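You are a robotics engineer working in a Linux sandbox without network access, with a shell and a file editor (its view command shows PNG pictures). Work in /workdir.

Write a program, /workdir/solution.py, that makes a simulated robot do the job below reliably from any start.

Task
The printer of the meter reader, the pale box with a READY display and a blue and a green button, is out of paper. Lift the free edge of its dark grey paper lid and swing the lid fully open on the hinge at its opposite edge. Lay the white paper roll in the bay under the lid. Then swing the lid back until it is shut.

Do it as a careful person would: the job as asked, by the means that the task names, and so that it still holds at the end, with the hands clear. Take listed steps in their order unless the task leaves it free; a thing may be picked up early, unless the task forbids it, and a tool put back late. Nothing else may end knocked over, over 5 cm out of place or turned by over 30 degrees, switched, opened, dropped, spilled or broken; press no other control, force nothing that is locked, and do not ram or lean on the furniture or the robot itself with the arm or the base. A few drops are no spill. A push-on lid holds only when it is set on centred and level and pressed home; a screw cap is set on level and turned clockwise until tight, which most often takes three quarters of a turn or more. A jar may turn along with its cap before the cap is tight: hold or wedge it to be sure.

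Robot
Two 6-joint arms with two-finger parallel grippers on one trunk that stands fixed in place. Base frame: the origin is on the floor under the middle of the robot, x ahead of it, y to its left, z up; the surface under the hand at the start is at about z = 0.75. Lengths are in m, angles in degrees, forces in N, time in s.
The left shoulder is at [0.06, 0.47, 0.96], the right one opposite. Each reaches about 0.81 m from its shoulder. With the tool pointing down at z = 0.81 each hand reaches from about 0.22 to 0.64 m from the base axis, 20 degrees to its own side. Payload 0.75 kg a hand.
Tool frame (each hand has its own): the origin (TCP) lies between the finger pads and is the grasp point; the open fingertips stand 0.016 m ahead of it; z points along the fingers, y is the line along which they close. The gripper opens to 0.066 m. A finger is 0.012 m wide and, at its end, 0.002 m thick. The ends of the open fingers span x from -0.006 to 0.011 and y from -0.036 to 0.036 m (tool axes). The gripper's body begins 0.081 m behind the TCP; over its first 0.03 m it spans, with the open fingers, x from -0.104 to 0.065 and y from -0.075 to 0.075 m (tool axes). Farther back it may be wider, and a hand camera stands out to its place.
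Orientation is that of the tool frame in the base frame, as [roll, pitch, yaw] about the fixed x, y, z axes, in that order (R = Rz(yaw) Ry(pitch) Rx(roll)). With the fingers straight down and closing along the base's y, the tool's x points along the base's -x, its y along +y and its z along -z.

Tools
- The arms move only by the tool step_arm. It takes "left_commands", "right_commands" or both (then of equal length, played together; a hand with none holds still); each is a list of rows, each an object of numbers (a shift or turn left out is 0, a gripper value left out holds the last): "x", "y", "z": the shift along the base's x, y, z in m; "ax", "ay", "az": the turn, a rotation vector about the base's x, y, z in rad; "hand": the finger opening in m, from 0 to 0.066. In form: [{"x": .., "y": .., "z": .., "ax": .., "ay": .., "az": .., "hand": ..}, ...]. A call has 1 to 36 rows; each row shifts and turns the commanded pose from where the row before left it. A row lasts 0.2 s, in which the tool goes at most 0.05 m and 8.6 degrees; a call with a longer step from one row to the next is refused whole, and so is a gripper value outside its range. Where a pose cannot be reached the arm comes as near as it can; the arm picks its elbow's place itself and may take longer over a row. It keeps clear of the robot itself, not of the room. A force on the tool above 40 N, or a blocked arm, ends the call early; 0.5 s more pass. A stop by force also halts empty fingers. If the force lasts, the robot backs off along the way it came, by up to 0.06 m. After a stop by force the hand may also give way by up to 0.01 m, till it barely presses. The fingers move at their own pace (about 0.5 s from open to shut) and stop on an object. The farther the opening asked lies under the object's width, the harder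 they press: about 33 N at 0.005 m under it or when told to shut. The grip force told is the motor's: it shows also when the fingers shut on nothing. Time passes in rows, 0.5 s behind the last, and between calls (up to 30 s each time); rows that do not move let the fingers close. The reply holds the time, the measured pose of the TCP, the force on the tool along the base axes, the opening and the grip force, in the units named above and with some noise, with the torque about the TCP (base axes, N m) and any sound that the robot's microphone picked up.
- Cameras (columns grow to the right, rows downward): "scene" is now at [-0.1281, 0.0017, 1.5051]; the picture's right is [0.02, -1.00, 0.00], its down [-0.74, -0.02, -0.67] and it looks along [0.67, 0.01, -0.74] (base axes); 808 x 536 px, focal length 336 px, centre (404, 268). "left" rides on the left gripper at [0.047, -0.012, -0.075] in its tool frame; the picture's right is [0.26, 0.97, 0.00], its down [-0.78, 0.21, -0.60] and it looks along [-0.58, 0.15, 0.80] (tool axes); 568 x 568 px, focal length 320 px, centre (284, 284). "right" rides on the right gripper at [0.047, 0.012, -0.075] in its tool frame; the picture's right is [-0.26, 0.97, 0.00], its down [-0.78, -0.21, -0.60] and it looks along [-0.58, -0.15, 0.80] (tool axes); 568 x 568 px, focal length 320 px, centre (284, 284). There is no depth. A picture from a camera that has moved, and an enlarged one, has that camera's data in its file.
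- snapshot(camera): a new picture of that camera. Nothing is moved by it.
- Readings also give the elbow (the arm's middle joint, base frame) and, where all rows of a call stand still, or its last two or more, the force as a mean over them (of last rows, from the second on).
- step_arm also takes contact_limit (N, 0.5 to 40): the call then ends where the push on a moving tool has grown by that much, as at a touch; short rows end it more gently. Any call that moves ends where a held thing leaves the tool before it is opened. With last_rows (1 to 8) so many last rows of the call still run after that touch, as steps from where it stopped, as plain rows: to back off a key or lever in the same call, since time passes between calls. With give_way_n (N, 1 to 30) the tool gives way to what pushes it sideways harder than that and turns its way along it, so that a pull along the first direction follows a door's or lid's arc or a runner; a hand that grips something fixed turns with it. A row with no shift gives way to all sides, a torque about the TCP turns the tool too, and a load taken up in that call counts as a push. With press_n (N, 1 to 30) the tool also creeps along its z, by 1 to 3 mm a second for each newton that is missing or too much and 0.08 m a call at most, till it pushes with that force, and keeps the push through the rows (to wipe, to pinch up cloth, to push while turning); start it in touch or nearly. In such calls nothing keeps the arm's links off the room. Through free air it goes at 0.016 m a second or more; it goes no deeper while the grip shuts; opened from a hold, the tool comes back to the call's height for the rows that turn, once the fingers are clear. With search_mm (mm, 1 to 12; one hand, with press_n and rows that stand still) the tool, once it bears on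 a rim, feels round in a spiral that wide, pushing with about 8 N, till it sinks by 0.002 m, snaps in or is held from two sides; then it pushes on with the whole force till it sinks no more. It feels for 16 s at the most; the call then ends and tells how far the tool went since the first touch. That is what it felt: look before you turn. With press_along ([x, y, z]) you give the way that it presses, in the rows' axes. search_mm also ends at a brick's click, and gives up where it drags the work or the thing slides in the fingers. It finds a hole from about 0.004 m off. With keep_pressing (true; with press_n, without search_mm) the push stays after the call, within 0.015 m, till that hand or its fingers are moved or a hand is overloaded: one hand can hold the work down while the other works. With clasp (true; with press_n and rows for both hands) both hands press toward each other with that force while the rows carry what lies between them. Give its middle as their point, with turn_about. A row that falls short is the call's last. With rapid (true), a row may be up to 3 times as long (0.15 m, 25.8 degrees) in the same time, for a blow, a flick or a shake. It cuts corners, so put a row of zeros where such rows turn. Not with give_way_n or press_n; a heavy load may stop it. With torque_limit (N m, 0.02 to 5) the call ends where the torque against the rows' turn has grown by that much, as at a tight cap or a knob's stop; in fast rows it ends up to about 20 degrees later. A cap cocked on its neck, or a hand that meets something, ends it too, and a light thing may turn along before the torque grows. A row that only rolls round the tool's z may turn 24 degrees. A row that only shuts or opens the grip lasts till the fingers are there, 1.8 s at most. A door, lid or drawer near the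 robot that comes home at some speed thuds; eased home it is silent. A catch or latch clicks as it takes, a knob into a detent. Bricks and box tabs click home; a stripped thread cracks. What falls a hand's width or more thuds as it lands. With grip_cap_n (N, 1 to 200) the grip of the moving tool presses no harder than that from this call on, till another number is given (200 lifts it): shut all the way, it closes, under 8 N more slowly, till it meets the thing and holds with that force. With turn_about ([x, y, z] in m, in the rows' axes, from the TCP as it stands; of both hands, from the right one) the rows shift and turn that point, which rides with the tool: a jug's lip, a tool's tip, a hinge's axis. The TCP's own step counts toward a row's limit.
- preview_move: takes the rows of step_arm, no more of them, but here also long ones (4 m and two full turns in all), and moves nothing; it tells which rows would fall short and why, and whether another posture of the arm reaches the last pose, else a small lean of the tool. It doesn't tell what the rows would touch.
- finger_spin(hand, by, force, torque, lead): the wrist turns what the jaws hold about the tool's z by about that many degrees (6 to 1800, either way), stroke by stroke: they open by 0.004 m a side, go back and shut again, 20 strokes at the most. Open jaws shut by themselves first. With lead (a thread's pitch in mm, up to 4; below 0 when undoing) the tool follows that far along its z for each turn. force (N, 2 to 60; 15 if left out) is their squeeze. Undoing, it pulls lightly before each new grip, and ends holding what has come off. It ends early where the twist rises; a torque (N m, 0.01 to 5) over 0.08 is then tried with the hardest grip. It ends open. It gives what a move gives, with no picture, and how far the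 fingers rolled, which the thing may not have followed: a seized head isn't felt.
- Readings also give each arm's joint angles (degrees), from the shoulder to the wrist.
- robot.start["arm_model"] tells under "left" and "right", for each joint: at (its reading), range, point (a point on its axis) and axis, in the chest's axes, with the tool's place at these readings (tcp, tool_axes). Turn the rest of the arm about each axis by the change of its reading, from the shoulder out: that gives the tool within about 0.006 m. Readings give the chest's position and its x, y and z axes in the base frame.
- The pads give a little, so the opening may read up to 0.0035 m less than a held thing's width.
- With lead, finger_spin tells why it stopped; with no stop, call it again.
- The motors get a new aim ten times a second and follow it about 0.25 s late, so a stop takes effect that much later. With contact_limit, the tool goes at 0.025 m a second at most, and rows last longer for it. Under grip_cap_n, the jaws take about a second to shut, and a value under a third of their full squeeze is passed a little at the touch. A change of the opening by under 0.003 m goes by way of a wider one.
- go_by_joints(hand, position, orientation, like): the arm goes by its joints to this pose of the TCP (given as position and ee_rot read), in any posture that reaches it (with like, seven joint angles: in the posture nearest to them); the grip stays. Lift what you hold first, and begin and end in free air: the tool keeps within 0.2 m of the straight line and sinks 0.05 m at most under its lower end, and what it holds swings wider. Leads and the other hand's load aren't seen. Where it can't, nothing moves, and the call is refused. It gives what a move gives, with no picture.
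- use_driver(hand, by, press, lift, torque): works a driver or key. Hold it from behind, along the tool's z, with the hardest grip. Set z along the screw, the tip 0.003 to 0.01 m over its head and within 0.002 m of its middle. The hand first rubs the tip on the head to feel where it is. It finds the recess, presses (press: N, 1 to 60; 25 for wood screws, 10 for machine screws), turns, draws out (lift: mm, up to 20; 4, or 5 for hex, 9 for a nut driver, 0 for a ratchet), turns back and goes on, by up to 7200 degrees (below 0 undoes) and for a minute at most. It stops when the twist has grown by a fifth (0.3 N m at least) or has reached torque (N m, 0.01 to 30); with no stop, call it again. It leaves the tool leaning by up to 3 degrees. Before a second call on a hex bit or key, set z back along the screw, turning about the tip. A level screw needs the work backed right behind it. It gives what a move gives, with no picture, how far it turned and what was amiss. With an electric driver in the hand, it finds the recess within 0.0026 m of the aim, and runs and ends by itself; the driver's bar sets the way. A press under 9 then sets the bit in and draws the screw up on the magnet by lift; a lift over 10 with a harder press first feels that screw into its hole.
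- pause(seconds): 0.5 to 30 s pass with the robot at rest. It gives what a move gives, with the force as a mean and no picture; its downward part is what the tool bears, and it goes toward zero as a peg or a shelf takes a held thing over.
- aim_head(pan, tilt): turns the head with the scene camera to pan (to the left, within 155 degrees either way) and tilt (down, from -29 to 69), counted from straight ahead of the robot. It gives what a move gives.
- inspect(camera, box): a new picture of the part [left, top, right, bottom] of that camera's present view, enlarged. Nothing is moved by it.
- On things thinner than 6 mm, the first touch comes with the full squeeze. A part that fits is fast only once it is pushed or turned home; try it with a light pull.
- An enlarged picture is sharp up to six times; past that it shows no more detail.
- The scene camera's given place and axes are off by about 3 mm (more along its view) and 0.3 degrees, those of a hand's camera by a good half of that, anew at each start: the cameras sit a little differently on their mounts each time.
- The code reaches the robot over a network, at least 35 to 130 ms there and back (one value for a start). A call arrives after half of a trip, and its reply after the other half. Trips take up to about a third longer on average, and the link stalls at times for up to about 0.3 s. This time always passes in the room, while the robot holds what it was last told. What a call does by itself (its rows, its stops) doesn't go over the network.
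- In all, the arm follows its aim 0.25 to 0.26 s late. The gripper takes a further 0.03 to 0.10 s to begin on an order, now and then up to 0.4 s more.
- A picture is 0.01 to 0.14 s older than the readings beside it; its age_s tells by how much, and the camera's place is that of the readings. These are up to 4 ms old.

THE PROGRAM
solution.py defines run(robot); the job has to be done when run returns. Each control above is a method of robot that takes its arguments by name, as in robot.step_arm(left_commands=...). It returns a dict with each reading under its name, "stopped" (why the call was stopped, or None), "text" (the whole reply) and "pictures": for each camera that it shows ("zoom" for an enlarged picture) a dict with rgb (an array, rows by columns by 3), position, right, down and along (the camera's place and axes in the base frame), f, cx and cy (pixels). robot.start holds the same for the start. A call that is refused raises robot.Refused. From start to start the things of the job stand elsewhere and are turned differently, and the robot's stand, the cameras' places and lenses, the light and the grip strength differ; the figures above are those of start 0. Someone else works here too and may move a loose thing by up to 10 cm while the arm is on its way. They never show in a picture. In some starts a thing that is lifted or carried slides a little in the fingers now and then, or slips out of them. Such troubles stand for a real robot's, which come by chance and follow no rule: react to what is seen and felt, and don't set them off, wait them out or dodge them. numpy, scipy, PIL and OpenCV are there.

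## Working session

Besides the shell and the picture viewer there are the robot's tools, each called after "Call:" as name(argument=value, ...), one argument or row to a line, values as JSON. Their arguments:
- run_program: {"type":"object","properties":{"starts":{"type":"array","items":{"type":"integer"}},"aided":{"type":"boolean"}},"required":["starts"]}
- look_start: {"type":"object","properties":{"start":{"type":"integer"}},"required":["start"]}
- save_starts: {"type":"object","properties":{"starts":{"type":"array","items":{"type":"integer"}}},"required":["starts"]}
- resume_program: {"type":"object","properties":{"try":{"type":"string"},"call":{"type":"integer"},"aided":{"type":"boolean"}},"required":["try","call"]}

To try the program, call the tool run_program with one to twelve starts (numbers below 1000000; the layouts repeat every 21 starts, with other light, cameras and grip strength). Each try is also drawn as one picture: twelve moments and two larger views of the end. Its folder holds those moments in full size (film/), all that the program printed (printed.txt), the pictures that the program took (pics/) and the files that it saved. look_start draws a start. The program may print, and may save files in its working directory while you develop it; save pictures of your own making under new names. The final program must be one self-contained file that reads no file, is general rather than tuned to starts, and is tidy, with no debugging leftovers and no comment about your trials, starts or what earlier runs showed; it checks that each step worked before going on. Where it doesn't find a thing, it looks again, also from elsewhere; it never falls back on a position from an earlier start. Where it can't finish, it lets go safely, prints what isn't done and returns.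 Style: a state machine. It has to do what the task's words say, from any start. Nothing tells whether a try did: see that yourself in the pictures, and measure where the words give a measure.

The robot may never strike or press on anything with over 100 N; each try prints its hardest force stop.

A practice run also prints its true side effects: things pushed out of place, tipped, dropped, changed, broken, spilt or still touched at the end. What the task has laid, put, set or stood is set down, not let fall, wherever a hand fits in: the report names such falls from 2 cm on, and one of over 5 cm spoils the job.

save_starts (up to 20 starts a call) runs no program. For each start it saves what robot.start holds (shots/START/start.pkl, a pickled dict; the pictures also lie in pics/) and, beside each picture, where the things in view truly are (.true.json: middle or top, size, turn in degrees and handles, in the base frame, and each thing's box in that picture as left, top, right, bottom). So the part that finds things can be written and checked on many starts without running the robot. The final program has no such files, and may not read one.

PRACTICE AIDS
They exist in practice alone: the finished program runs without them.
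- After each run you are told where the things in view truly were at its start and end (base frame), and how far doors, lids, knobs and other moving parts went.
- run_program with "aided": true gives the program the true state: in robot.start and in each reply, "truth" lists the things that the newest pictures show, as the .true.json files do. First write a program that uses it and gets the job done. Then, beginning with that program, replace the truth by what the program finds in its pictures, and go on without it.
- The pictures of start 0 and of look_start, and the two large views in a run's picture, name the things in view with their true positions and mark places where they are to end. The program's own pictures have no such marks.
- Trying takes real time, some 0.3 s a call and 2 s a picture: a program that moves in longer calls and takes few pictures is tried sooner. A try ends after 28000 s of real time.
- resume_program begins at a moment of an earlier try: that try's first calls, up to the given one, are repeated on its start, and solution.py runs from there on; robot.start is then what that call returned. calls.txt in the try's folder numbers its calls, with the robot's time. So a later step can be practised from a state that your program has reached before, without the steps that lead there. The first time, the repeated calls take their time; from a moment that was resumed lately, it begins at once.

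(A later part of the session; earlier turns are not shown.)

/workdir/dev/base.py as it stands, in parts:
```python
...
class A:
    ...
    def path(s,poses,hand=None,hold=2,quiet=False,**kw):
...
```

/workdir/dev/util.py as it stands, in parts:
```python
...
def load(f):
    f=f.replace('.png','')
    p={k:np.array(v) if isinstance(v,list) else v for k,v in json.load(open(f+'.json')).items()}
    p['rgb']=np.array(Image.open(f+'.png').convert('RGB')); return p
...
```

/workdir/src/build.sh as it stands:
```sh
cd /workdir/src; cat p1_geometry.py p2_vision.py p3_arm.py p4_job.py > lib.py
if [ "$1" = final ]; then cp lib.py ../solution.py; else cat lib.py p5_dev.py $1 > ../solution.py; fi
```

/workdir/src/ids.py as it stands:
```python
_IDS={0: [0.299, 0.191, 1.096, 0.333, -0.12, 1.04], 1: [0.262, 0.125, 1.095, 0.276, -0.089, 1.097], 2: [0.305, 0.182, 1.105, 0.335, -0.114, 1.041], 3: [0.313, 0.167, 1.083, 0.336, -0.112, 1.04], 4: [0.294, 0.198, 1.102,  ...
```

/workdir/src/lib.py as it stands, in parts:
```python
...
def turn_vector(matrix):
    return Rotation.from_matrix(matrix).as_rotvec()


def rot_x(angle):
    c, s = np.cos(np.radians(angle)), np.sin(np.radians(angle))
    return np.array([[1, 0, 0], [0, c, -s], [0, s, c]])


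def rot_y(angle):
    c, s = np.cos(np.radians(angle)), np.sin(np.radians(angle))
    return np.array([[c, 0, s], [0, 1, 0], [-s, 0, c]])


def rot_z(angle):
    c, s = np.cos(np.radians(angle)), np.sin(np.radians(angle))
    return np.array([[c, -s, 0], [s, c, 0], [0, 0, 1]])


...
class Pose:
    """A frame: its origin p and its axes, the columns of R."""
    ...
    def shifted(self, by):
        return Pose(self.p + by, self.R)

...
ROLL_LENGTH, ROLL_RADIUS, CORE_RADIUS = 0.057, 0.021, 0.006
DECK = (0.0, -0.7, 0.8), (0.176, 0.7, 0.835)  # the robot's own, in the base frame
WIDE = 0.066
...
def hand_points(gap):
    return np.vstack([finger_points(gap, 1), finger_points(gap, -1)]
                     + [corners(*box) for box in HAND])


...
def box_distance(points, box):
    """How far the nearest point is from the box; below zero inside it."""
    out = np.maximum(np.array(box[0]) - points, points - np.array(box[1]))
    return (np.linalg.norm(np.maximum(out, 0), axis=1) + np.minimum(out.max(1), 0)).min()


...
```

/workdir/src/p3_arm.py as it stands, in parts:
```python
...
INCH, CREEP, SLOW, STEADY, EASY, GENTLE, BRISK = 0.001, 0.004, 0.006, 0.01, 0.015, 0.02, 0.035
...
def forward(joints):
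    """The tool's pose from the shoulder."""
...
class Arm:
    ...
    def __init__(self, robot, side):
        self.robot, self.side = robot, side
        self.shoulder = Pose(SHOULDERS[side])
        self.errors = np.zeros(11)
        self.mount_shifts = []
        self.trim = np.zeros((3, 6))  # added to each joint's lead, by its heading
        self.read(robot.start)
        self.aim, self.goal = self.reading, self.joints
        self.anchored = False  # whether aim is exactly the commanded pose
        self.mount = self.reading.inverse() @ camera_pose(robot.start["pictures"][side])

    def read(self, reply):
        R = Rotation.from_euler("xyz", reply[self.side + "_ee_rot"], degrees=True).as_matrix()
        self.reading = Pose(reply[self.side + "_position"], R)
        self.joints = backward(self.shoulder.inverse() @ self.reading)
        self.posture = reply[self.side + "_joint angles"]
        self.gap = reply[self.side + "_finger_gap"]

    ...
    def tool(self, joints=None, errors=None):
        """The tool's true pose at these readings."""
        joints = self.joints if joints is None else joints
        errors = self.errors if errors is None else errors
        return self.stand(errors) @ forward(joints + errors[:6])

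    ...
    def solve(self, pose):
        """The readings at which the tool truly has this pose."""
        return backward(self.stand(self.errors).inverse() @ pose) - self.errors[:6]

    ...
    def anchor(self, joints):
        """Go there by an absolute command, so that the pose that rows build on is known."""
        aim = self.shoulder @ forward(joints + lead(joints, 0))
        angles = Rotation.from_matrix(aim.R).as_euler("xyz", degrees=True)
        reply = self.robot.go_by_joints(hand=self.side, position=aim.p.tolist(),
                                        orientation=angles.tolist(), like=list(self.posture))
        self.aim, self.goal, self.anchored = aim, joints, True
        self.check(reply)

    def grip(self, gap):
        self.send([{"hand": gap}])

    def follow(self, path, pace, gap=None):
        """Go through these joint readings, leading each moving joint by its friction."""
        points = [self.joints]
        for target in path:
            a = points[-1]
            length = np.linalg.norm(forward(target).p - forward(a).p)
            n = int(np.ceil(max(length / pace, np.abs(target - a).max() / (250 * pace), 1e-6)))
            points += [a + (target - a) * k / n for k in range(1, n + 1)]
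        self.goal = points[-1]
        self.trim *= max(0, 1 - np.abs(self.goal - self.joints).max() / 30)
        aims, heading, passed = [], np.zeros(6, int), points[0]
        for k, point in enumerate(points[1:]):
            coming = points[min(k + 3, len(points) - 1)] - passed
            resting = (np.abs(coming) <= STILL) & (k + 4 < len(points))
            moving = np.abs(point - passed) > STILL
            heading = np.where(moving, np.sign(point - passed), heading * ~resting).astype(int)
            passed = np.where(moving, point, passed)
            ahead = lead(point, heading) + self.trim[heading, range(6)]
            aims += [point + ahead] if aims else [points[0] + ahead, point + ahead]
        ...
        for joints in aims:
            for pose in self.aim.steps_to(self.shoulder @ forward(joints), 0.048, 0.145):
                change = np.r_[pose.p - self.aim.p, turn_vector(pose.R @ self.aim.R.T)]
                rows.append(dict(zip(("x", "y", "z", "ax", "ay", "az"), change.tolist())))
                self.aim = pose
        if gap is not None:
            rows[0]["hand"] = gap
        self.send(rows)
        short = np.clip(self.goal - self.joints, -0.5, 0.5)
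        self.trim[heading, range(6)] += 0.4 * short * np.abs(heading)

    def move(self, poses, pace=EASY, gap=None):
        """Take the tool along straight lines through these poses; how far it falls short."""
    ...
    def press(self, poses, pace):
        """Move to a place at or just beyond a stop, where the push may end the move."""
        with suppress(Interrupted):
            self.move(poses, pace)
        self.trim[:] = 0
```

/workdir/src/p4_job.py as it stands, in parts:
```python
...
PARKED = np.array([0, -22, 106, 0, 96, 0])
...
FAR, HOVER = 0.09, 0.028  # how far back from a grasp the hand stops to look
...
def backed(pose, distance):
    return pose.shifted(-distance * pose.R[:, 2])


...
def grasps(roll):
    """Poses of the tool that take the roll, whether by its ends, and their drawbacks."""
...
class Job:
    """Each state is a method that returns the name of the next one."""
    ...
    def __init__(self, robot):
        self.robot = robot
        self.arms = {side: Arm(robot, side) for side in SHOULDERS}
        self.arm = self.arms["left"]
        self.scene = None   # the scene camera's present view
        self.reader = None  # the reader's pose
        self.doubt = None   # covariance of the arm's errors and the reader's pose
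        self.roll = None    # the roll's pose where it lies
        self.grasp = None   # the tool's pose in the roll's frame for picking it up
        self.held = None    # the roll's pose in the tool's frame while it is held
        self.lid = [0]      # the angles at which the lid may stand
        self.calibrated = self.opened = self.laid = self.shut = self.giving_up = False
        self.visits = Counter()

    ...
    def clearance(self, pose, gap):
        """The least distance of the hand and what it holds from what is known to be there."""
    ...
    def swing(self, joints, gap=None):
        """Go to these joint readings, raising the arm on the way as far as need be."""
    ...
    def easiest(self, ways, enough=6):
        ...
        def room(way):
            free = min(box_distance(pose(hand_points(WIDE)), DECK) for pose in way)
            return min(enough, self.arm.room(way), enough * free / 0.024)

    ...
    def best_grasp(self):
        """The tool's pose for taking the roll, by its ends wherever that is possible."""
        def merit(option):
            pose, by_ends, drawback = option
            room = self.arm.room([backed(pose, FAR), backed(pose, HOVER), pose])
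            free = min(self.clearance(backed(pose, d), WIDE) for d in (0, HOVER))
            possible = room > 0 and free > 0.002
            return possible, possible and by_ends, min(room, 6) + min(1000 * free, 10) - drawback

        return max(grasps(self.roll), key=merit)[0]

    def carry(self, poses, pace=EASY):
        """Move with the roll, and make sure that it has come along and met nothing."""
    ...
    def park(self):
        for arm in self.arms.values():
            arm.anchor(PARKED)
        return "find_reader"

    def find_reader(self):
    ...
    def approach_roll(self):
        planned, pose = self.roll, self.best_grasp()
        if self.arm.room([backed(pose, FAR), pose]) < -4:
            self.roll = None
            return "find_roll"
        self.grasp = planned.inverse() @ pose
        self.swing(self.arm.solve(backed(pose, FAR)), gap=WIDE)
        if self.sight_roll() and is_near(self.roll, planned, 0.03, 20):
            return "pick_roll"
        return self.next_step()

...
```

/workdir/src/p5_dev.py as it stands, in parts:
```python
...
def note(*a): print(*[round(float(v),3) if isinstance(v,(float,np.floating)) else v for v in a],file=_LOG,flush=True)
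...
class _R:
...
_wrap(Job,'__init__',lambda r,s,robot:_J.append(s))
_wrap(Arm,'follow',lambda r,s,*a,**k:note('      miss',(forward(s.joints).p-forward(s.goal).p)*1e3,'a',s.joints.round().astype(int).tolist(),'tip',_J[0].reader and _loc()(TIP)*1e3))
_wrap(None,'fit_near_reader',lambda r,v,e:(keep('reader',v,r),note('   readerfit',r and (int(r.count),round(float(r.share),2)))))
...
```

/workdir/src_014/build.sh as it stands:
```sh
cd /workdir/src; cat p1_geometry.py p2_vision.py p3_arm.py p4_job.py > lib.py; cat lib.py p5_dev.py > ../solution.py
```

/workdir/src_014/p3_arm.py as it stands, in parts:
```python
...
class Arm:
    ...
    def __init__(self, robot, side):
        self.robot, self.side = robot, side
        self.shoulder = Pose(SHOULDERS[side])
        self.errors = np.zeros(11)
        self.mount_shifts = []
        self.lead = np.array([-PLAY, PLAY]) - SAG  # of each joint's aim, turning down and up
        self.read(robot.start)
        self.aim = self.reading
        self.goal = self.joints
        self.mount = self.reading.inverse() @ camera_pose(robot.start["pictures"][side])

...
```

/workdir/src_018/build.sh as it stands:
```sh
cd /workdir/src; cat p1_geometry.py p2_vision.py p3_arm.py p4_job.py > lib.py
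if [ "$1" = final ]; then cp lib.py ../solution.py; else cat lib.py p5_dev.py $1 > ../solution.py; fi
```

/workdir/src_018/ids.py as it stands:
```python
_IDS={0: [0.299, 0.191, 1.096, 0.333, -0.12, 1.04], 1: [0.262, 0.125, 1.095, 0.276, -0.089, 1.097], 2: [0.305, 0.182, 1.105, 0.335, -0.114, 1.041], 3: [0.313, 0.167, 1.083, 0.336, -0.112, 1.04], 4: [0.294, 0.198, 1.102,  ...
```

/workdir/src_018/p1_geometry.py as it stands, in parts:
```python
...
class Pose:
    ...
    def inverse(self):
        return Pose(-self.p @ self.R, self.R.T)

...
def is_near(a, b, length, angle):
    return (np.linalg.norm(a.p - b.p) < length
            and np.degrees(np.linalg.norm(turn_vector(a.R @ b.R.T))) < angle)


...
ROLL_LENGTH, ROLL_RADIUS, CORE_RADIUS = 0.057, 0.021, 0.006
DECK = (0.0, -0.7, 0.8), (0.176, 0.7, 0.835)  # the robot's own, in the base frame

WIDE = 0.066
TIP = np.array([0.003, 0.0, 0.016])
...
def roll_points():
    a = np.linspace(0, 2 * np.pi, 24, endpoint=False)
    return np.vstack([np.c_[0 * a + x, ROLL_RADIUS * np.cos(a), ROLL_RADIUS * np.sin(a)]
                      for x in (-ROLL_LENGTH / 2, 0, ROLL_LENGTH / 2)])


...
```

```bash
cd /workdir; sed -n '/DROPPED/,$p' runs/019_start19/log.txt | grep -v -e readerfit | cut -c1-330 | head -60
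```

```text
DROPPED
   #39 l 11 t 86.6 F [-21.5, 15.5, -1.7] gap 0.0  
      miss [ 0.94  0.93 -0.74] a [-35, 49, 50, 25, 58, 138] tip [11.76  0.95 98.68]
STATE recover
   #40 l 7 t 88.6 F [-0.2, 0.7, -8.8] gap 0.0  
      miss [-0.49 -0.55  1.17] a [-35, 46, 44, 23, 67, 140] tip [  6.26   0.32 158.61]
   #41 l 1 t 89.9 F [-1.2, 2.0, -8.2] gap 0.066  
STATE check_bay
   #42 l 3 t 91.1 F [14.6, -9.8, -0.1] gap 0.066  
      miss [-0.66 -0.59  2.32] a [-35, 41, 45, 23, 66, 140] tip [  4.58  -0.58 219.21]
   #43 l 3 t 92.4 F [13.8, -10.3, 3.9] gap 0.066  
      miss [-0.89  0.57  0.24] a [-35, 40, 51, 23, 66, 140] tip [-11.23   9.9  177.51]
   #44 l 4 t 93.8 F [-7.6, 4.5, 2.0] gap 0.066  
      miss [1.38 0.15 4.49] a [-35, 49, 50, 25, 58, 138] tip [ 11.86   0.12 103.69]
   cand [(0.27, [0.636, 0.155, 0.801], np.False_), (0.23, [0.624, 0.135, 0.801], np.False_)]
found None
between None 0.066
   #47 l 4 t 95.7 F [5.1, -2.1, -7.2] gap 0.066  
      miss [-0.43 -1.96  1.73] a [-36, 45, 49, 24, 63, 139] tip [ -0.    -1.93 148.17]
   cand [(0.32, [0.632, 0.155, 0.801], np.False_), (0.29, [0.616, 0.139, 0.801], np.False_)]
found None
between (array([-9.23, -0.89, 21.84]), array([-0.02,  1.  ,  0.03])) 0.066
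   #50 l 1 t 97.5 F [5.5, -5.0, -3.7] gap 0.0  
   #51 l 2 t 98.5 F [3.8, -3.7, 6.7] gap 0.066  
      miss [-0.23  0.54 -2.67] a [-36, 45, 49, 24, 63, 138] tip [  0.09   0.72 143.6 ]
STATE find_roll
   #52 l 33 t 105.7 F [11.2, -1.4, 6.0] gap 0.066  
      miss [-0.01 -0.1  -0.19] a [0, -22, 106, 0, 96, 0] tip [-323.11  298.21  297.06]
   cand [(0.49, [0.51, 0.065, 0.771], np.False_), (0.42, [0.52, -0.04, 0.771], np.False_)]
found None
   cand [(0.46, [0.525, 0.21, 0.809], np.True_), (0.45, [0.505, 0.205, 0.801], np.False_)]
found None
   cand [(0.3, [0.185, -0.225, 0.771], np.False_), (0.3, [0.185, -0.09, 0.771], np.False_)]
found None
   cand [(0.45, [0.515, 0.14, 0.801], np.False_), (0.44, [0.655, 0.06, 0.771], np.False_)]
found None
   cand [(0.4, [0.515, 0.195, 0.801], np.False_), (0.39, [0.67, 0.245, 0.801], np.False_)]
found None
   cand [(0.49, [0.585, -0.26, 0.771], np.False_), (0.48, [0.61, -0.185, 0.771], np.False_)]
found None
STATE search_table
   #59 l 11 t 113.4 F [-9.1, 12.0, -2.1] gap 0.066  
      miss [-0.79  1.39 -0.56] a [-54, 10, 99, -3, 79, -53] tip [-370.4    -4.55  154.21]
   cand [(0.58, [0.2, 0.16, 0.771], np.False_), (0.37, [0.185, 0.145, 0.779], np.True_)]
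found (array([196.92, 158.5 , 764.5 ]), array([0.01, 1.  , 0.01]))
STATE approach_roll
   #61 l 36 t 122.0 F [5.6, -10.9, -1.6] gap 0.066  
   #62 l 5 t 123.6 F [5.9, -13.5, -2.1] gap 0.066  
      miss [-0.54  0.02  0.76] a [-66, 8, 118, 5, 56, 115] tip [-415.48    1.89   79.33]
   cand [(0.73, [0.197, 0.159, 0.771], np.False_), (0.39, [0.232, 0.259, 0.771], np.False_)]
found (array([194.74, 158.76, 767.96]), array([0.01, 1.  , 0.  ]))
STATE pick_roll
   #64 l 5 t 125.7 F [2.0, -0.9, 6.3] gap 0.066  
      miss [-0.72  0.02  0.52] a [-66, 15, 121, 6, 45, 114] tip [-417.98    2.29   20.46]
   cand [(0.55, [0.2, 0.159, 0.771], np.False_), (0.41, [0.185, 0.059, 0.771], np.False_)]
found (array([195.19, 158.47, 768.23]), array([0.01, 1.  , 0.01]))
   #66 l 6 t 128.0 F [0.9, -3.7, 6.8] gap 0.066  ["left hand out of reach, approached as far as the arm can: row 6 (row 6: the arm would meet the robot's body; short by 0.006 m and 0.0 degrees)"]
STATE recover
   #67 l 6 t 129.9 F [-0.2, 1.1, -10.3] gap 0.066  
      miss [-0.73  0.26 -1.39] a [-66, 13, 121, 5, 48, 114] tip [-418.41    2.39   37.74]
```

```bash
cd /workdir/src; cat > x6.py <<'E'
import re as _re
def run(robot):
    r=_R(robot); j=Job(r); j.park(); j.find_reader(); arm=j.arm; out=[]
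    def row(a,b): return dict(zip(("x","y","z","ax","ay","az"),np.r_[b.p-a.p,turn_vector(b.R@a.R.T)].tolist()))
    for x,y,yaw in ((.195,.05,90),(.195,.2,90),(.195,.33,90),(.21,.15,60),(.205,.15,0),(.23,.15,0)):
        j.roll=Pose([x,y,.771],rot_z(yaw)); res=[]
        for pose,ends,dr in grasps(j.roll):
            lean=abs(pose.R[2,1])>.01
            if lean and yaw==90 or abs(pose.R[2,1])>.15: continue
            room=arm.room([backed(pose,FAR),backed(pose,HOVER),pose]); free=j.clearance(pose,WIDE)
            if room<0 or free<0: continue
            cmd=arm.shoulder@forward(arm.solve(pose)); far=backed(cmd,FAR)
            mid=[arm.shoulder@forward(PARKED+(arm.solve(far)-PARKED)*s) for s in (.33,.66)]
            ps=[arm.aim]+mid+[far,cmd]
            o=robot.preview_move(left_commands=[row(a,b) for a,b in zip(ps,ps[1:])])
            t=o['text']; m=_re.findall(r'row (\d+): ([^;]*); short by ([\d.]+)',t)
            P=pose(hand_points(WIDE)); d=box_distance(P,DECK)
            out.append(((x,y,yaw),pose.p,pose.R,ends,m))
            note((x,y,yaw),ends,'z',pose.R[:,2],'x',pose.R[:,0],'room',round(room),'deck',round(d*1e3),'minx',round(P[P[:,2]<.835,0].min()*1e3),[(a,b[-12:],c) for a,b,c in m])
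    note(t); _pk.dump(out,open('out.pkl','wb'))
E
sh build.sh x6.py
```

```text
(no output)
```

Call:
run_program(
  starts=[19],
  aided=true,
)

```text
start 19: the program ran to its end; ended at 22 s after 133 calls; force stops 0; side effects: none; picture: runs/020_start19/film.png
truly, at the start (base frame, m): paper lid middle [0.62, 0.165, 0.835], turned to -0.0 degrees (shut 0.0, open 105.0); printer paper roll middle [0.418, -0.016, 0.771], turned -94.0 degrees; bench scale tare button middle [0.504, -0.05, 0.769], slid to -0.0 (shut 0.0, open 0.002); print button middle [0.529, 0.24, 0.788], slid to -0.0 (shut 0.0, open 0.004); read button middle [0.529, 0.29, 0.788], slid to -0.0 (shut 0.0, open 0.004); ultrasonic water meter middle [0.538, -0.207, 0.803], turned -90.0 degrees; meter reader middle [0.588, 0.28, 0.791], turned -90.0 degrees; bench scale middle [0.59, 0.005, 0.759], turned -90.0 degrees; tester clamp lever middle [0.55, 0.539, 0.846], turned to 0.0 degrees (shut 0.0, open 90.0)
truly, at the end (base frame, m): paper lid middle [0.62, 0.165, 0.835], turned to -0.0 degrees (shut 0.0, open 105.0); printer paper roll middle [0.418, -0.016, 0.771], turned -94.0 degrees; tester clamp lever middle [0.55, 0.539, 0.846], turned to 0.0 degrees (shut 0.0, open 90.0); spare meter lid middle [0.603, -0.395, 0.865], turned to -0.0 degrees (shut 0.0, open 265.0); large check weight middle [0.53, -0.55, 0.788], turned -90.0 degrees; tester clamp ram middle [0.55, 0.636, 0.807], slid to 0.0 (shut 0.0, open 0.017); small check weight middle [0.53, -0.625, 0.782], turned -90.0 degrees; dial water meter middle [0.599, -0.395, 0.808], turned -90.0 degrees; read button middle [0.529, 0.29, 0.788], slid to -0.0 (shut 0.0, open 0.004); print button middle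 [0.529, 0.24, 0.788], slid to -0.0 (shut 0.0, open 0.004)
truly, parts that move: paper lid turns from 0 (shut) to 105 (open) degrees: -0 at the start, -0 to -0 on the way, -0 at the end; bench scale tare button slides from 0 (shut) to 2 (open) mm: -0 at the start, -0 to -0 on the way, -0 at the end; print button slides from 0 (shut) to 4 (open) mm: -0 at the start, -0 to -0 on the way, -0 at the end; read button slides from 0 (shut) to 4 (open) mm: -0 at the start, -0 to -0 on the way, -0 at the end; tester clamp lever turns from 0 (shut) to 90 (open) degrees: 0 at the start, 0 to 0 on the way, 0 at the end; tester clamp ram slides from 0 (shut) to 17 (open) mm: 0 at the start, 0 to 0 on the way, 0 at the end; spare meter lid turns from 0 (shut) to 265 (open) degrees: -0 at the start, -0 to -0 on the way, -0 at the end
```

```bash
cd /workdir; grep '^(' runs/020_start19/log.txt | sed 's/\[ /[/g; s/  */ /g; s/robot.s body/body/' | cut -c1-150 | awk 'NR<=45 || (NR>45 && NR%2==0)'; tail -5 runs/020_start19/log.txt | cut -c1-400
```

```text
(0.195, 0.05, 90) True z [-0.34 0. -0.94] x [-0.94 -0. 0.34] room 31 deck 6 minx 180 []
(0.195, 0.05, 90) True z [-0.5 0. -0.87] x [-0.87 -0. 0.5 ] room 27 deck 11 minx 182 []
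(0.195, 0.05, 90) True z [-0.64 0. -0.77] x [-0.77 -0. 0.64] room 22 deck 14 minx 185 []
(0.195, 0.05, 90) True z [-0.64 0. -0.77] x [0.77 -0. -0.64] room 19 deck 39 minx 203 []
(0.195, 0.05, 90) True z [-0.5 0. -0.87] x [0.87 -0. -0.5 ] room 25 deck 35 minx 204 []
(0.195, 0.05, 90) True z [-0.34 0. -0.94] x [0.94 -0. -0.34] room 29 deck 31 minx 203 []
(0.195, 0.05, 90) True z [-0.17 0. -0.98] x [0.98 -0. -0.17] room 33 deck 25 minx 201 []
(0.195, 0.05, 90) True z [0. -0. -1.] x [1. -0. 0.] room 36 deck 14 minx 191 []
(0.195, 0.05, 90) True z [0.17 -0. -0.98] x [0.98 -0. 0.17] room 37 deck 2 minx 182 [('4', "body", '0.022')]
(0.195, 0.2, 90) True z [-0.34 0. -0.94] x [-0.94 -0. 0.34] room 43 deck 6 minx 180 []
(0.195, 0.2, 90) True z [-0.5 0. -0.87] x [-0.87 -0. 0.5 ] room 43 deck 11 minx 182 []
(0.195, 0.2, 90) True z [-0.64 0. -0.77] x [-0.77 -0. 0.64] room 37 deck 14 minx 185 []
(0.195, 0.2, 90) True z [-0.64 0. -0.77] x [0.77 -0. -0.64] room 18 deck 39 minx 203 []
(0.195, 0.2, 90) True z [-0.5 0. -0.87] x [0.87 -0. -0.5 ] room 22 deck 35 minx 204 []
(0.195, 0.2, 90) True z [-0.34 0. -0.94] x [0.94 -0. -0.34] room 28 deck 31 minx 203 []
(0.195, 0.2, 90) True z [-0.17 0. -0.98] x [0.98 -0. -0.17] room 35 deck 25 minx 201 []
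(0.195, 0.2, 90) True z [0. -0. -1.] x [1. -0. 0.] room 27 deck 14 minx 191 []
(0.195, 0.2, 90) True z [0.17 -0. -0.98] x [0.98 -0. 0.17] room 23 deck 2 minx 182 [('4', "body", '0.022')]
(0.195, 0.33, 90) True z [-0.34 0. -0.94] x [-0.94 -0. 0.34] room 27 deck 6 minx 180 []
(0.195, 0.33, 90) True z [-0.5 0. -0.87] x [-0.87 -0. 0.5 ] room 33 deck 11 minx 182 []
(0.195, 0.33, 90) True z [-0.64 0. -0.77] x [-0.77 -0. 0.64] room 39 deck 14 minx 185 []
(0.195, 0.33, 90) True z [-0.64 0. -0.77] x [0.77 -0. -0.64] room 4 deck 39 minx 203 []
(0.195, 0.33, 90) True z [-0.5 0. -0.87] x [0.87 -0. -0.5 ] room 8 deck 35 minx 204 []
(0.195, 0.33, 90) True z [-0.34 0. -0.94] x [0.94 -0. -0.34] room 12 deck 31 minx 203 []
(0.195, 0.33, 90) True z [-0.17 0. -0.98] x [0.98 -0. -0.17] room 21 deck 25 minx 201 []
(0.195, 0.33, 90) True z [0. -0. -1.] x [1. -0. 0.] room 18 deck 14 minx 191 []
(0.195, 0.33, 90) True z [0.17 -0. -0.98] x [0.98 -0. 0.17] room 12 deck 2 minx 182 [('4', "body", '0.022')]
(0.21, 0.15, 60) True z [-0.3 0.17 -0.94] x [-0.81 0.47 0.34] room 39 deck 0 minx 176 [('4', "body", '0.01')]
(0.21, 0.15, 60) True z [-0.35 0.09 -0.93] x [-0.8 0.5 0.34] room 40 deck 3 minx 179 []
(0.21, 0.15, 60) True z [-0.43 0.25 -0.87] x [-0.75 0.43 0.5 ] room 31 deck 7 minx 182 []
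(0.21, 0.15, 60) True z [-0.39 0.33 -0.86] x [-0.78 0.39 0.5 ] room 28 deck 6 minx 181 []
(0.21, 0.15, 60) True z [-0.48 0.17 -0.86] x [-0.72 0.48 0.5 ] room 34 deck 9 minx 182 []
(0.21, 0.15, 60) True z [-0.56 0.32 -0.77] x [-0.66 0.38 0.64] room 19 deck 11 minx 184 []
(0.21, 0.15, 60) True z [-0.52 0.39 -0.76] x [-0.7 0.32 0.64] room 16 deck 10 minx 183 []
(0.21, 0.15, 60) True z [-0.6 0.25 -0.76] x [-0.63 0.44 0.64] room 21 deck 11 minx 185 []
(0.21, 0.15, 60) True z [-0.56 0.32 -0.77] x [0.66 -0.38 -0.64] room 11 deck 31 minx 200 []
(0.21, 0.15, 60) True z [-0.6 0.25 -0.76] x [0.63 -0.44 -0.64] room 5 deck 31 minx 200 []
(0.21, 0.15, 60) True z [-0.52 0.39 -0.76] x [0.7 -0.32 -0.64] room 15 deck 31 minx 200 []
(0.21, 0.15, 60) True z [-0.43 0.25 -0.87] x [0.75 -0.43 -0.5 ] room 12 deck 27 minx 200 []
(0.21, 0.15, 60) True z [-0.48 0.17 -0.86] x [0.72 -0.48 -0.5 ] room 5 deck 28 minx 200 []
(0.21, 0.15, 60) True z [-0.39 0.33 -0.86] x [0.78 -0.39 -0.5 ] room 18 deck 26 minx 200 []
(0.21, 0.15, 60) True z [-0.3 0.17 -0.94] x [0.81 -0.47 -0.34] room 14 deck 21 minx 197 []
(0.21, 0.15, 60) True z [-0.35 0.09 -0.93] x [0.8 -0.5 -0.34] room 7 deck 24 minx 200 []
(0.21, 0.15, 60) True z [-0.25 0.26 -0.93] x [0.83 -0.44 -0.34] room 21 deck 18 minx 194 []
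(0.21, 0.15, 60) True z [-0.15 0.09 -0.98] x [0.85 -0.49 -0.17] room 19 deck 12 minx 189 []
(0.21, 0.15, 60) True z [-0.2 -0. -0.98] x [0.84 -0.51 -0.17] room 10 deck 16 minx 192 []
(0.21, 0.15, 60) True z [0. -0. -1.] x [0.87 -0.5 0. ] room 26 deck 3 minx 180 [('4', "body", '0.019')]
(0.205, 0.15, 0) False z [-0. 0. -1.] x [-1. 0. 0.] room 30 deck 0 minx 176 []
(0.205, 0.15, 0) False z [-0. -0.1 -0.99] x [-1. 0. 0.] room 22 deck 0 minx 176 []
(0.205, 0.15, 0) False z [-0.17 0.1 -0.98] x [-0.98 -0.02 0.17] room 41 deck 10 minx 188 []
(0.205, 0.15, 0) False z [-0.34 0. -0.94] x [-0.94 -0. 0.34] room 40 deck 21 minx 197 []
(0.205, 0.15, 0) False z [-0.34 -0.1 -0.93] x [-0.94 0.04 0.34] room 40 deck 18 minx 197 []
(0.205, 0.15, 0) False z [-0.5 0.09 -0.86] x [-0.87 -0.05 0.5 ] room 33 deck 24 minx 197 []
(0.205, 0.15, 0) False z [-0.64 0. -0.77] x [-0.77 -0. 0.64] room 30 deck 32 minx 196 []
(0.205, 0.15, 0) False z [-0.64 -0.08 -0.76] x [-0.77 0.07 0.64] room 31 deck 30 minx 196 []
(0.205, 0.15, 0) False z [-0.64 -0.08 -0.76] x [0.77 -0.07 -0.64] room 16 deck 31 minx 196 []
(0.205, 0.15, 0) False z [-0.5 0. -0.87] x [0.87 -0. -0.5 ] room 27 deck 30 minx 197 []
(0.205, 0.15, 0) False z [-0.5 0.09 -0.86] x [0.87 0.05 -0.5 ] room 34 deck 29 minx 197 []
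(0.205, 0.15, 0) False z [-0.34 -0.1 -0.93] x [0.94 -0.04 -0.34] room 26 deck 26 minx 198 []
(0.205, 0.15, 0) False z [-0.17 0. -0.98] x [0.98 -0. -0.17] room 37 deck 21 minx 197 []
(0.205, 0.15, 0) False z [-0.17 0.1 -0.98] x [0.98 0.02 -0.17] room 41 deck 21 minx 197 []
(0.205, 0.15, 0) False z [0. -0.1 -0.99] x [1. -0. 0.] room 22 deck 10 minx 186 [('4', "body", '0.014')]
(0.23, 0.15, 0) True z [-0.09 -0.5 -0.86] x [-0.05 0.87 -0.5 ] room 17 deck 4 minx 180 [('4', "body", '0.024')]
(0.23, 0.15, 0) True z [-0.1 -0.17 -0.98] x [-0.02 0.98 -0.17] room 26 deck 6 minx 182 [('4', "body", '0.006')]
(0.23, 0.15, 0) True z [-0.1 0.17 -0.98] x [0.02 0.98 0.17] room 41 deck 6 minx 182 []
(0.23, 0.15, 0) True z [-0.09 0.5 -0.86] x [0.05 0.87 0.5 ] room 25 deck 5 minx 181 [('4', "body", '0.014')]
(0.23, 0.15, 0) False z [-0. 0. -1.] x [-1. 0. 0.] room 31 deck 4 minx 201 []
(0.23, 0.15, 0) False z [-0. -0.1 -0.99] x [-1. 0. 0.] room 24 deck 1 minx 201 []
(0.23, 0.15, 0) False z [-0.17 0.1 -0.98] x [-0.98 -0.02 0.17] room 39 deck 11 minx 213 []
(0.23, 0.15, 0) False z [-0.34 0. -0.94] x [-0.94 -0. 0.34] room 38 deck 28 minx 222 []
(0.23, 0.15, 0) False z [-0.34 -0.1 -0.93] x [-0.94 0.04 0.34] room 40 deck 26 minx 222 []
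(0.23, 0.15, 0) False z [-0.5 0.09 -0.86] x [-0.87 -0.05 0.5 ] room 31 deck 41 minx 222 []
(0.23, 0.15, 0) False z [-0.64 0. -0.77] x [-0.77 -0. 0.64] room 28 deck 54 minx 221 []
(0.23, 0.15, 0) False z [-0.64 -0.08 -0.76] x [-0.77 0.07 0.64] room 29 deck 53 minx 221 []
(0.23, 0.15, 0) True z [-0.1 0.34 -0.93] x [-0.04 -0.94 -0.34] room 17 deck 5 minx 181 [('4', "body", '0.012')]
(0.23, 0.15, 0) True z [-0.1 -0. -0.99] x [-0. -1. 0.] room 26 deck 6 minx 182 []
(0.23, 0.15, 0) True z [-0.1 -0.34 -0.93] x [0.04 -0.94 0.34] room 19 deck 6 minx 182 []
(0.23, 0.15, 0) True z [-0.08 -0.64 -0.76] x [0.07 -0.77 0.64] room 23 deck 5 minx 181 [('4', "body", '0.004')]
(0.23, 0.15, 0) False z [-0.64 -0.08 -0.76] x [0.77 -0.07 -0.64] room 16 deck 53 minx 221 []
(0.23, 0.15, 0) False z [-0.5 0. -0.87] x [0.87 -0. -0.5 ] room 26 deck 54 minx 222 []
(0.23, 0.15, 0) False z [-0.5 0.09 -0.86] x [0.87 0.05 -0.5 ] room 32 deck 53 minx 222 []
(0.23, 0.15, 0) False z [-0.34 -0.1 -0.93] x [0.94 -0.04 -0.34] room 24 deck 51 minx 223 []
(0.23, 0.15, 0) False z [-0.17 0. -0.98] x [0.98 -0. -0.17] room 39 deck 42 minx 222 []
(0.23, 0.15, 0) False z [-0.17 0.1 -0.98] x [0.98 0.02 -0.17] room 40 deck 39 minx 222 []
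(0.23, 0.15, 0) False z [0. -0.1 -0.99] x [1. -0. 0.] room 23 deck 22 minx 211 []
(0.23, 0.15, 0) False z [0.17 -0. -0.98] x [0.98 -0. 0.17] room 26 deck 5 minx 201 []
(0.23, 0.15, 0) False z [0.17 0.1 -0.98] x [0.98 -0.02 0.17] room 34 deck 2 minx 199 []
(0.23, 0.15, 0) False z [ 0.    0.1  -0.99] x [ 1. -0.  0.] room 38 deck 22 minx 211 []
(0.23, 0.15, 0) False z [ 0.17 -0.   -0.98] x [ 0.98 -0.    0.17] room 26 deck 5 minx 201 []
(0.23, 0.15, 0) False z [ 0.17 -0.1  -0.98] x [0.98 0.02 0.17] room 18 deck 2 minx 199 []
(0.23, 0.15, 0) False z [ 0.17  0.1  -0.98] x [ 0.98 -0.02  0.17] room 34 deck 2 minx 199 []
every row is in reach
```

```bash
cd /workdir; for d in runs/01[5789]_start*; do python3 - $d <<'E'
import sys,re
L=open(sys.argv[1]+'/log.txt').read().split('\n')
idx=[i for i,l in enumerate(L) if l.startswith('carried')]
if idx:
    i=idx[-1]; z=float(L[i].strip(']').split()[-1].strip(']')) if L[i].strip()[-1]==']' else 0
    m=re.search(r'miss \[([^]]*)\] a (\[[^]]*\])',L[i-1]); F=re.search(r'F (\[[^]]*\])',L[i-2])
    b=[l for l in L if l.startswith('between (')][-1]
    if 22<z<50: print(sys.argv[1][5:],z,'missz',m.group(1).split()[-1],m.group(2),F.group(1),re.sub(r'\s+','',b)[15:36])
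E
done
```

```text
017_start11 39.11 missz 2.52 [-45, 57, 56, 63, 41, 93] [-3.8, 3.8, 4.7] -12.08,0.12,20.6]),ar
017_start12 38.9 missz -0.11 [-45, 57, 57, 62, 41, 89] [-13.9, 14.3, 4.0] -8.88,-1.16,20.9]),ar
017_start14 35.33 missz -0.65 [-45, 57, 54, 50, 42, 104] [-6.3, 4.0, 4.3] -7.58,0.38,23.02]),ar
017_start15 42.92 missz 3.15 [-47, 58, 56, 65, 40, 93] [-4.1, 2.5, 4.4] -10.34,0.43,17.41]),a
017_start16 32.92 missz -1.02 [-46, 57, 57, 63, 41, 89] [-6.5, 7.0, 4.4] -13.49,0.54,23.07]),a
017_start18 31.38 missz -0.89 [-39, 55, 53, 33, 46, 125] [-1.3, -1.7, 5.5] -13.,0.41,16.8]),arra
017_start20 30.51 missz -0.13 [-37, 54, 52, 23, 48, 128] [5.2, -4.8, 5.0] -9.16,0.07,20.33]),ar
017_start34 27.38 missz 0.63 [-1, 10, 129, 20, 32, 116] [2.7, 0.9, 8.8] -10.78,0.67,18.81]),a
018_start3 38.41 missz -0.85 [-46, 59, 53, 65, 43, 95] [-14.8, 15.1, 5.3] -9.85,0.52,19.02]),ar
018_start5 42.88 missz 1.48 [-46, 58, 55, 64, 43, 90] [-10.9, 11.7, 5.4] -7.2,0.39,19.21]),arr
018_start7 39.37 missz 2.31 [-47, 58, 55, 66, 41, 94] [-12.8, 11.4, 5.8] -10.78,0.33,21.67]),a
018_start8 36.64 missz -0.38 [-45, 57, 55, 56, 41, 98] [-15.7, 16.3, 5.5] -10.49,0.62,20.43]),a
018_start9 40.73 missz 1.53 [-46, 58, 55, 63, 42, 95] [-2.5, -0.2, 6.7] -9.53,0.59,19.59]),ar
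019_start1 39.87 missz -0.7 [-47, 59, 53, 65, 43, 96] [-3.1, 1.6, 6.1] -9.24,0.48,17.57]),ar
019_start12 44.02 missz 0.41 [-45, 57, 57, 62, 41, 89] [-8.1, 8.8, 4.4] -6.26,0.09,16.61]),ar
019_start2 38.63 missz -1.23 [-46, 59, 54, 63, 43, 93] [-3.8, 3.0, 6.0] -8.88,0.14,19.31]),ar
019_start4 30.89 missz 3.71 [-45, 60, 51, 60, 44, 93] [-9.0, 7.4, 4.3] -20.98,0.65,24.29]),a
019_start5 38.65 missz -1.19 [-46, 58, 55, 64, 43, 90] [-18.1, 18.2, 5.7] -8.3,0.39,20.25]),arr
```

```bash
cd /workdir/src; python3 - <<'E'
def sub(f,a,b):
    s=open(f).read(); assert s.count(a)==1,(f,a,s.count(a)); open(f,'w').write(s.replace(a,b))
sub('p3_arm.py','''        self.aim, self.goal = self.reading, self.joints
''','''        self.aim = self.reading
''')
sub('p3_arm.py','self.aim, self.goal, self.anchored = aim, joints, True','self.aim, self.anchored = aim, True')
sub('p3_arm.py','''        self.goal = points[-1]
        self.trim *= max(0, 1 - np.abs(self.goal - self.joints).max() / 30)
''','''        self.trim *= max(0, 1 - np.abs(path[-1] - self.joints).max() / 30)
''')
sub('p3_arm.py','np.clip(self.goal - self.joints, -0.5, 0.5)','np.clip(path[-1] - self.joints, -0.5, 0.5)')
sub('p5_dev.py',"lambda r,s,*a,**k:note('      miss',(forward(s.joints).p-forward(s.goal).p)*1e3","lambda r,s,*a,**k:note('      miss',(forward(s.joints).p-forward(a[0][-1]).p)*1e3")
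sub('p1_geometry.py','''DECK = (0.0, -0.7, 0.8), (0.176, 0.7, 0.835)  # the robot's own, in the base frame
''','''DECK = (0.0, -0.7, 0.8), (0.176, 0.7, 0.835)  # the robot's own, in the base frame
DECK_MARGIN = 0.024  # nearer than this to the deck, the arm may not go on
''')
sub('p4_job.py','enough * free / 0.024','enough * free / DECK_MARGIN')
sub('p4_job.py','''        self.held = None    # the roll's pose in the tool's frame while it is held
''','''        self.tried = []     # the tool's poses in all attempts to pick it up
        self.held = None    # the roll's pose in the tool's frame while it is held
''')
sub('p4_job.py','''            possible = room > 0 and free > 0.002
            return possible, possible and by_ends, min(room, 6) + min(1000 * free, 10) - drawback
''','''            possible = room > 0 and free > 0.002
            safe = possible and box_distance(pose(hand_points(WIDE)), DECK) > DECK_MARGIN
            drawback += 4 * sum(is_near(pose, other, 0.02, 15) for other in self.tried)
            return (possible, safe, possible and by_ends,
                    min(room, 6) + min(1000 * free, 10) - drawback)
''')
sub('p4_job.py','''        self.grasp = planned.inverse() @ pose
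''','''        self.grasp = planned.inverse() @ pose
        self.tried.append(pose)
''')
E
sh build.sh; cat > t11.py <<'E'
from dv import *
import pickle, time
class Rb:
    def __init__(s,k): s.start=pickle.load(open(f'/workdir/shots/{k}/start.pkl','rb'))
rng=np.random.default_rng(0)
for k,rd in ((0,Pose([.623,.065,.78])),(13,Pose([.394,.486,.781],rot_z(45)))):
    j=Job(Rb(k)); j.reader=rd; j.lid=[105]
    print('layout',k)
    for x in (.195,.21,.23,.25,.27,.3,.45):
        line=''
        for y in (-.12,-.05,.05,.2):
            for yaw in range(0,180,20):
                j.roll=Pose([x,y,.771],rot_z(yaw))
                if j.roll(roll_points())[:,0].min()<.173: line+=' '; continue
                p=j.best_grasp(); ends=abs(p.R[:,1]@j.roll.R[:,0])>.7
                room=j.arm.room([backed(p,FAR),p]); deck=box_distance(p(hand_points(WIDE)),DECK); free=j.clearance(p,WIDE)
                c='E' if ends else 'B'
                if deck<DECK_MARGIN: c=c.lower()
                if room<0 or free<.002: c='x'
                line+=c
            line+='|'
        print(x,line,flush=True)
E
time python3 t11.py
```

```text
layout 0
0.195          |         |         |         |
0.21 bBbeeEEee|BBeeEEEee|BBeEEEEeB|BBeEEEEeB|
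0.23 BBBEEEEEE|BBBEEEEEE|BBEEEEEEE|BEEEEEEEE|
0.25 EBBBEEEEE|EEEEEEEEE|EEEEEEEEE|EEEEEEEEE|
0.27 EEEEEEEEE|EEEEEEEEE|EEEEEEEEE|EEEEEEEEE|
0.3 EEEEEEEEE|EEEEEEEEE|EEEEEEEEE|EEEEEEEEE|
0.45 EEEEEBBBB|EEEEEEBBE|EEEEEEEEE|EEEEEEEEE|
layout 13
0.195          |         |         |         |
0.21 bBbeeEEee|BBeeEEEee|BBeEEEEeB|BBeEEEEeB|
0.23 BBBEEEEEE|BBBEEEEEE|BBEEEEEEE|BEEEEEEEE|
0.25 EBBBEEEEE|EEEEEEEEE|EEEEEEEEE|EEEEEEEEE|
0.27 EEEEEEEEE|EEEEEEEEE|EEEEEEEEE|EEEEEEEEE|
0.3 EEEEEEEEE|EEEEEEEEE|EEEEEEEEE|EEEEEEEEE|
0.45 EEEEEBBBB|EEEEEEBBE|EEEEEEEEE|EEEEEEEEE|
real	1m20.539s
user	1m17.749s
sys	0m0.105s
```

```bash
cd /workdir/src; cat ids.py > x7.py; cat >> x7.py <<'E'
_SC={19:.2,4:.4,6:.15,11:'upright',14:'upright',15:'tilted',16:'deck0',18:'deck0'}
_S=['']; _done=set()
def _once(k):
    if k in _done: return False
    _done.add(k); return True
def _drop(s): s.arm.grip(WIDE); s.arm.grip(0.0); note('DROPPED')
_carry=Job.carry
def _c(s,poses,pace=EASY):
    loc=(s.reader.inverse()@poses[-1]@s.held).p
    if abs(loc[0])<.02 and loc[2]>.07 and abs(loc[1])<.02 and isinstance(_S[0],float) and _once('d'):
        s.arm.move([Pose(s.arm.tool().p+_S[0]*(poses[-1].p-s.arm.tool().p),poses[-1].R)]); _drop(s)
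    return _carry(s,poses,pace)
Job.carry=_c
_gr=grasps
def grasps(roll):
    if _S[0] in('upright','tilted','deck0') and _J[0].visits['move_roll']==0:
        return [g for g in _gr(roll) if not g[1] and abs(g[0].R[:,2]@roll.R[:,0])>(.6 if _S[0]=='upright' else .45) and abs(g[0].R[2,1])<.01]
    return _gr(roll)
_mr=Job.move_roll
def _m(s):
    if _S[0] in('upright','deck0') and _once('u'):
        ways=[]
        for yaw in range(0,360,15):
            for sg in(1,-1):
                for spin in range(0,360,10) if _S[0]=='deck0' else [0]:
                    if _S[0]=='upright': T=Pose([.33,.12,s.reader.p[2]-.03+ROLL_LENGTH/2],rot_z(yaw)@rot_y(90*sg))
                    elif yaw in(0,180) and sg==1: T=Pose([.222,.1,s.reader.p[2]-.03+ROLL_RADIUS],rot_z(yaw)@rot_x(spin))
                    else: continue
                    d=T@s.held.inverse()
                    if d.R[2,2]<-.5 and abs(d.R[2,1])<.1 and box_distance(d(hand_points(WIDE)),DECK)>.026: ways.append([d.shifted(.03*Z),d,backed(d,FAR)])
        over,down,back=max(ways,key=s.arm.room)
        s.swing(s.arm.solve(over)); s.arm.press([down],SLOW); s.arm.grip(WIDE); s.roll=s.held=None; s.arm.move([back]); note('PLACED'); return 'find_roll'
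    return _mr(s)
Job.move_roll=_m
_run2=run
def run(robot):
    v=np.r_[robot.start['left_position'],robot.start['right_position']]
    k=min(_IDS,key=lambda k:np.abs(v-_IDS[k]).sum()); _S[0]=_SC.get(k,''); print('scenario',k,_S[0])
    _run2(robot)
E
sh build.sh x7.py
```

```text
(no output)
```

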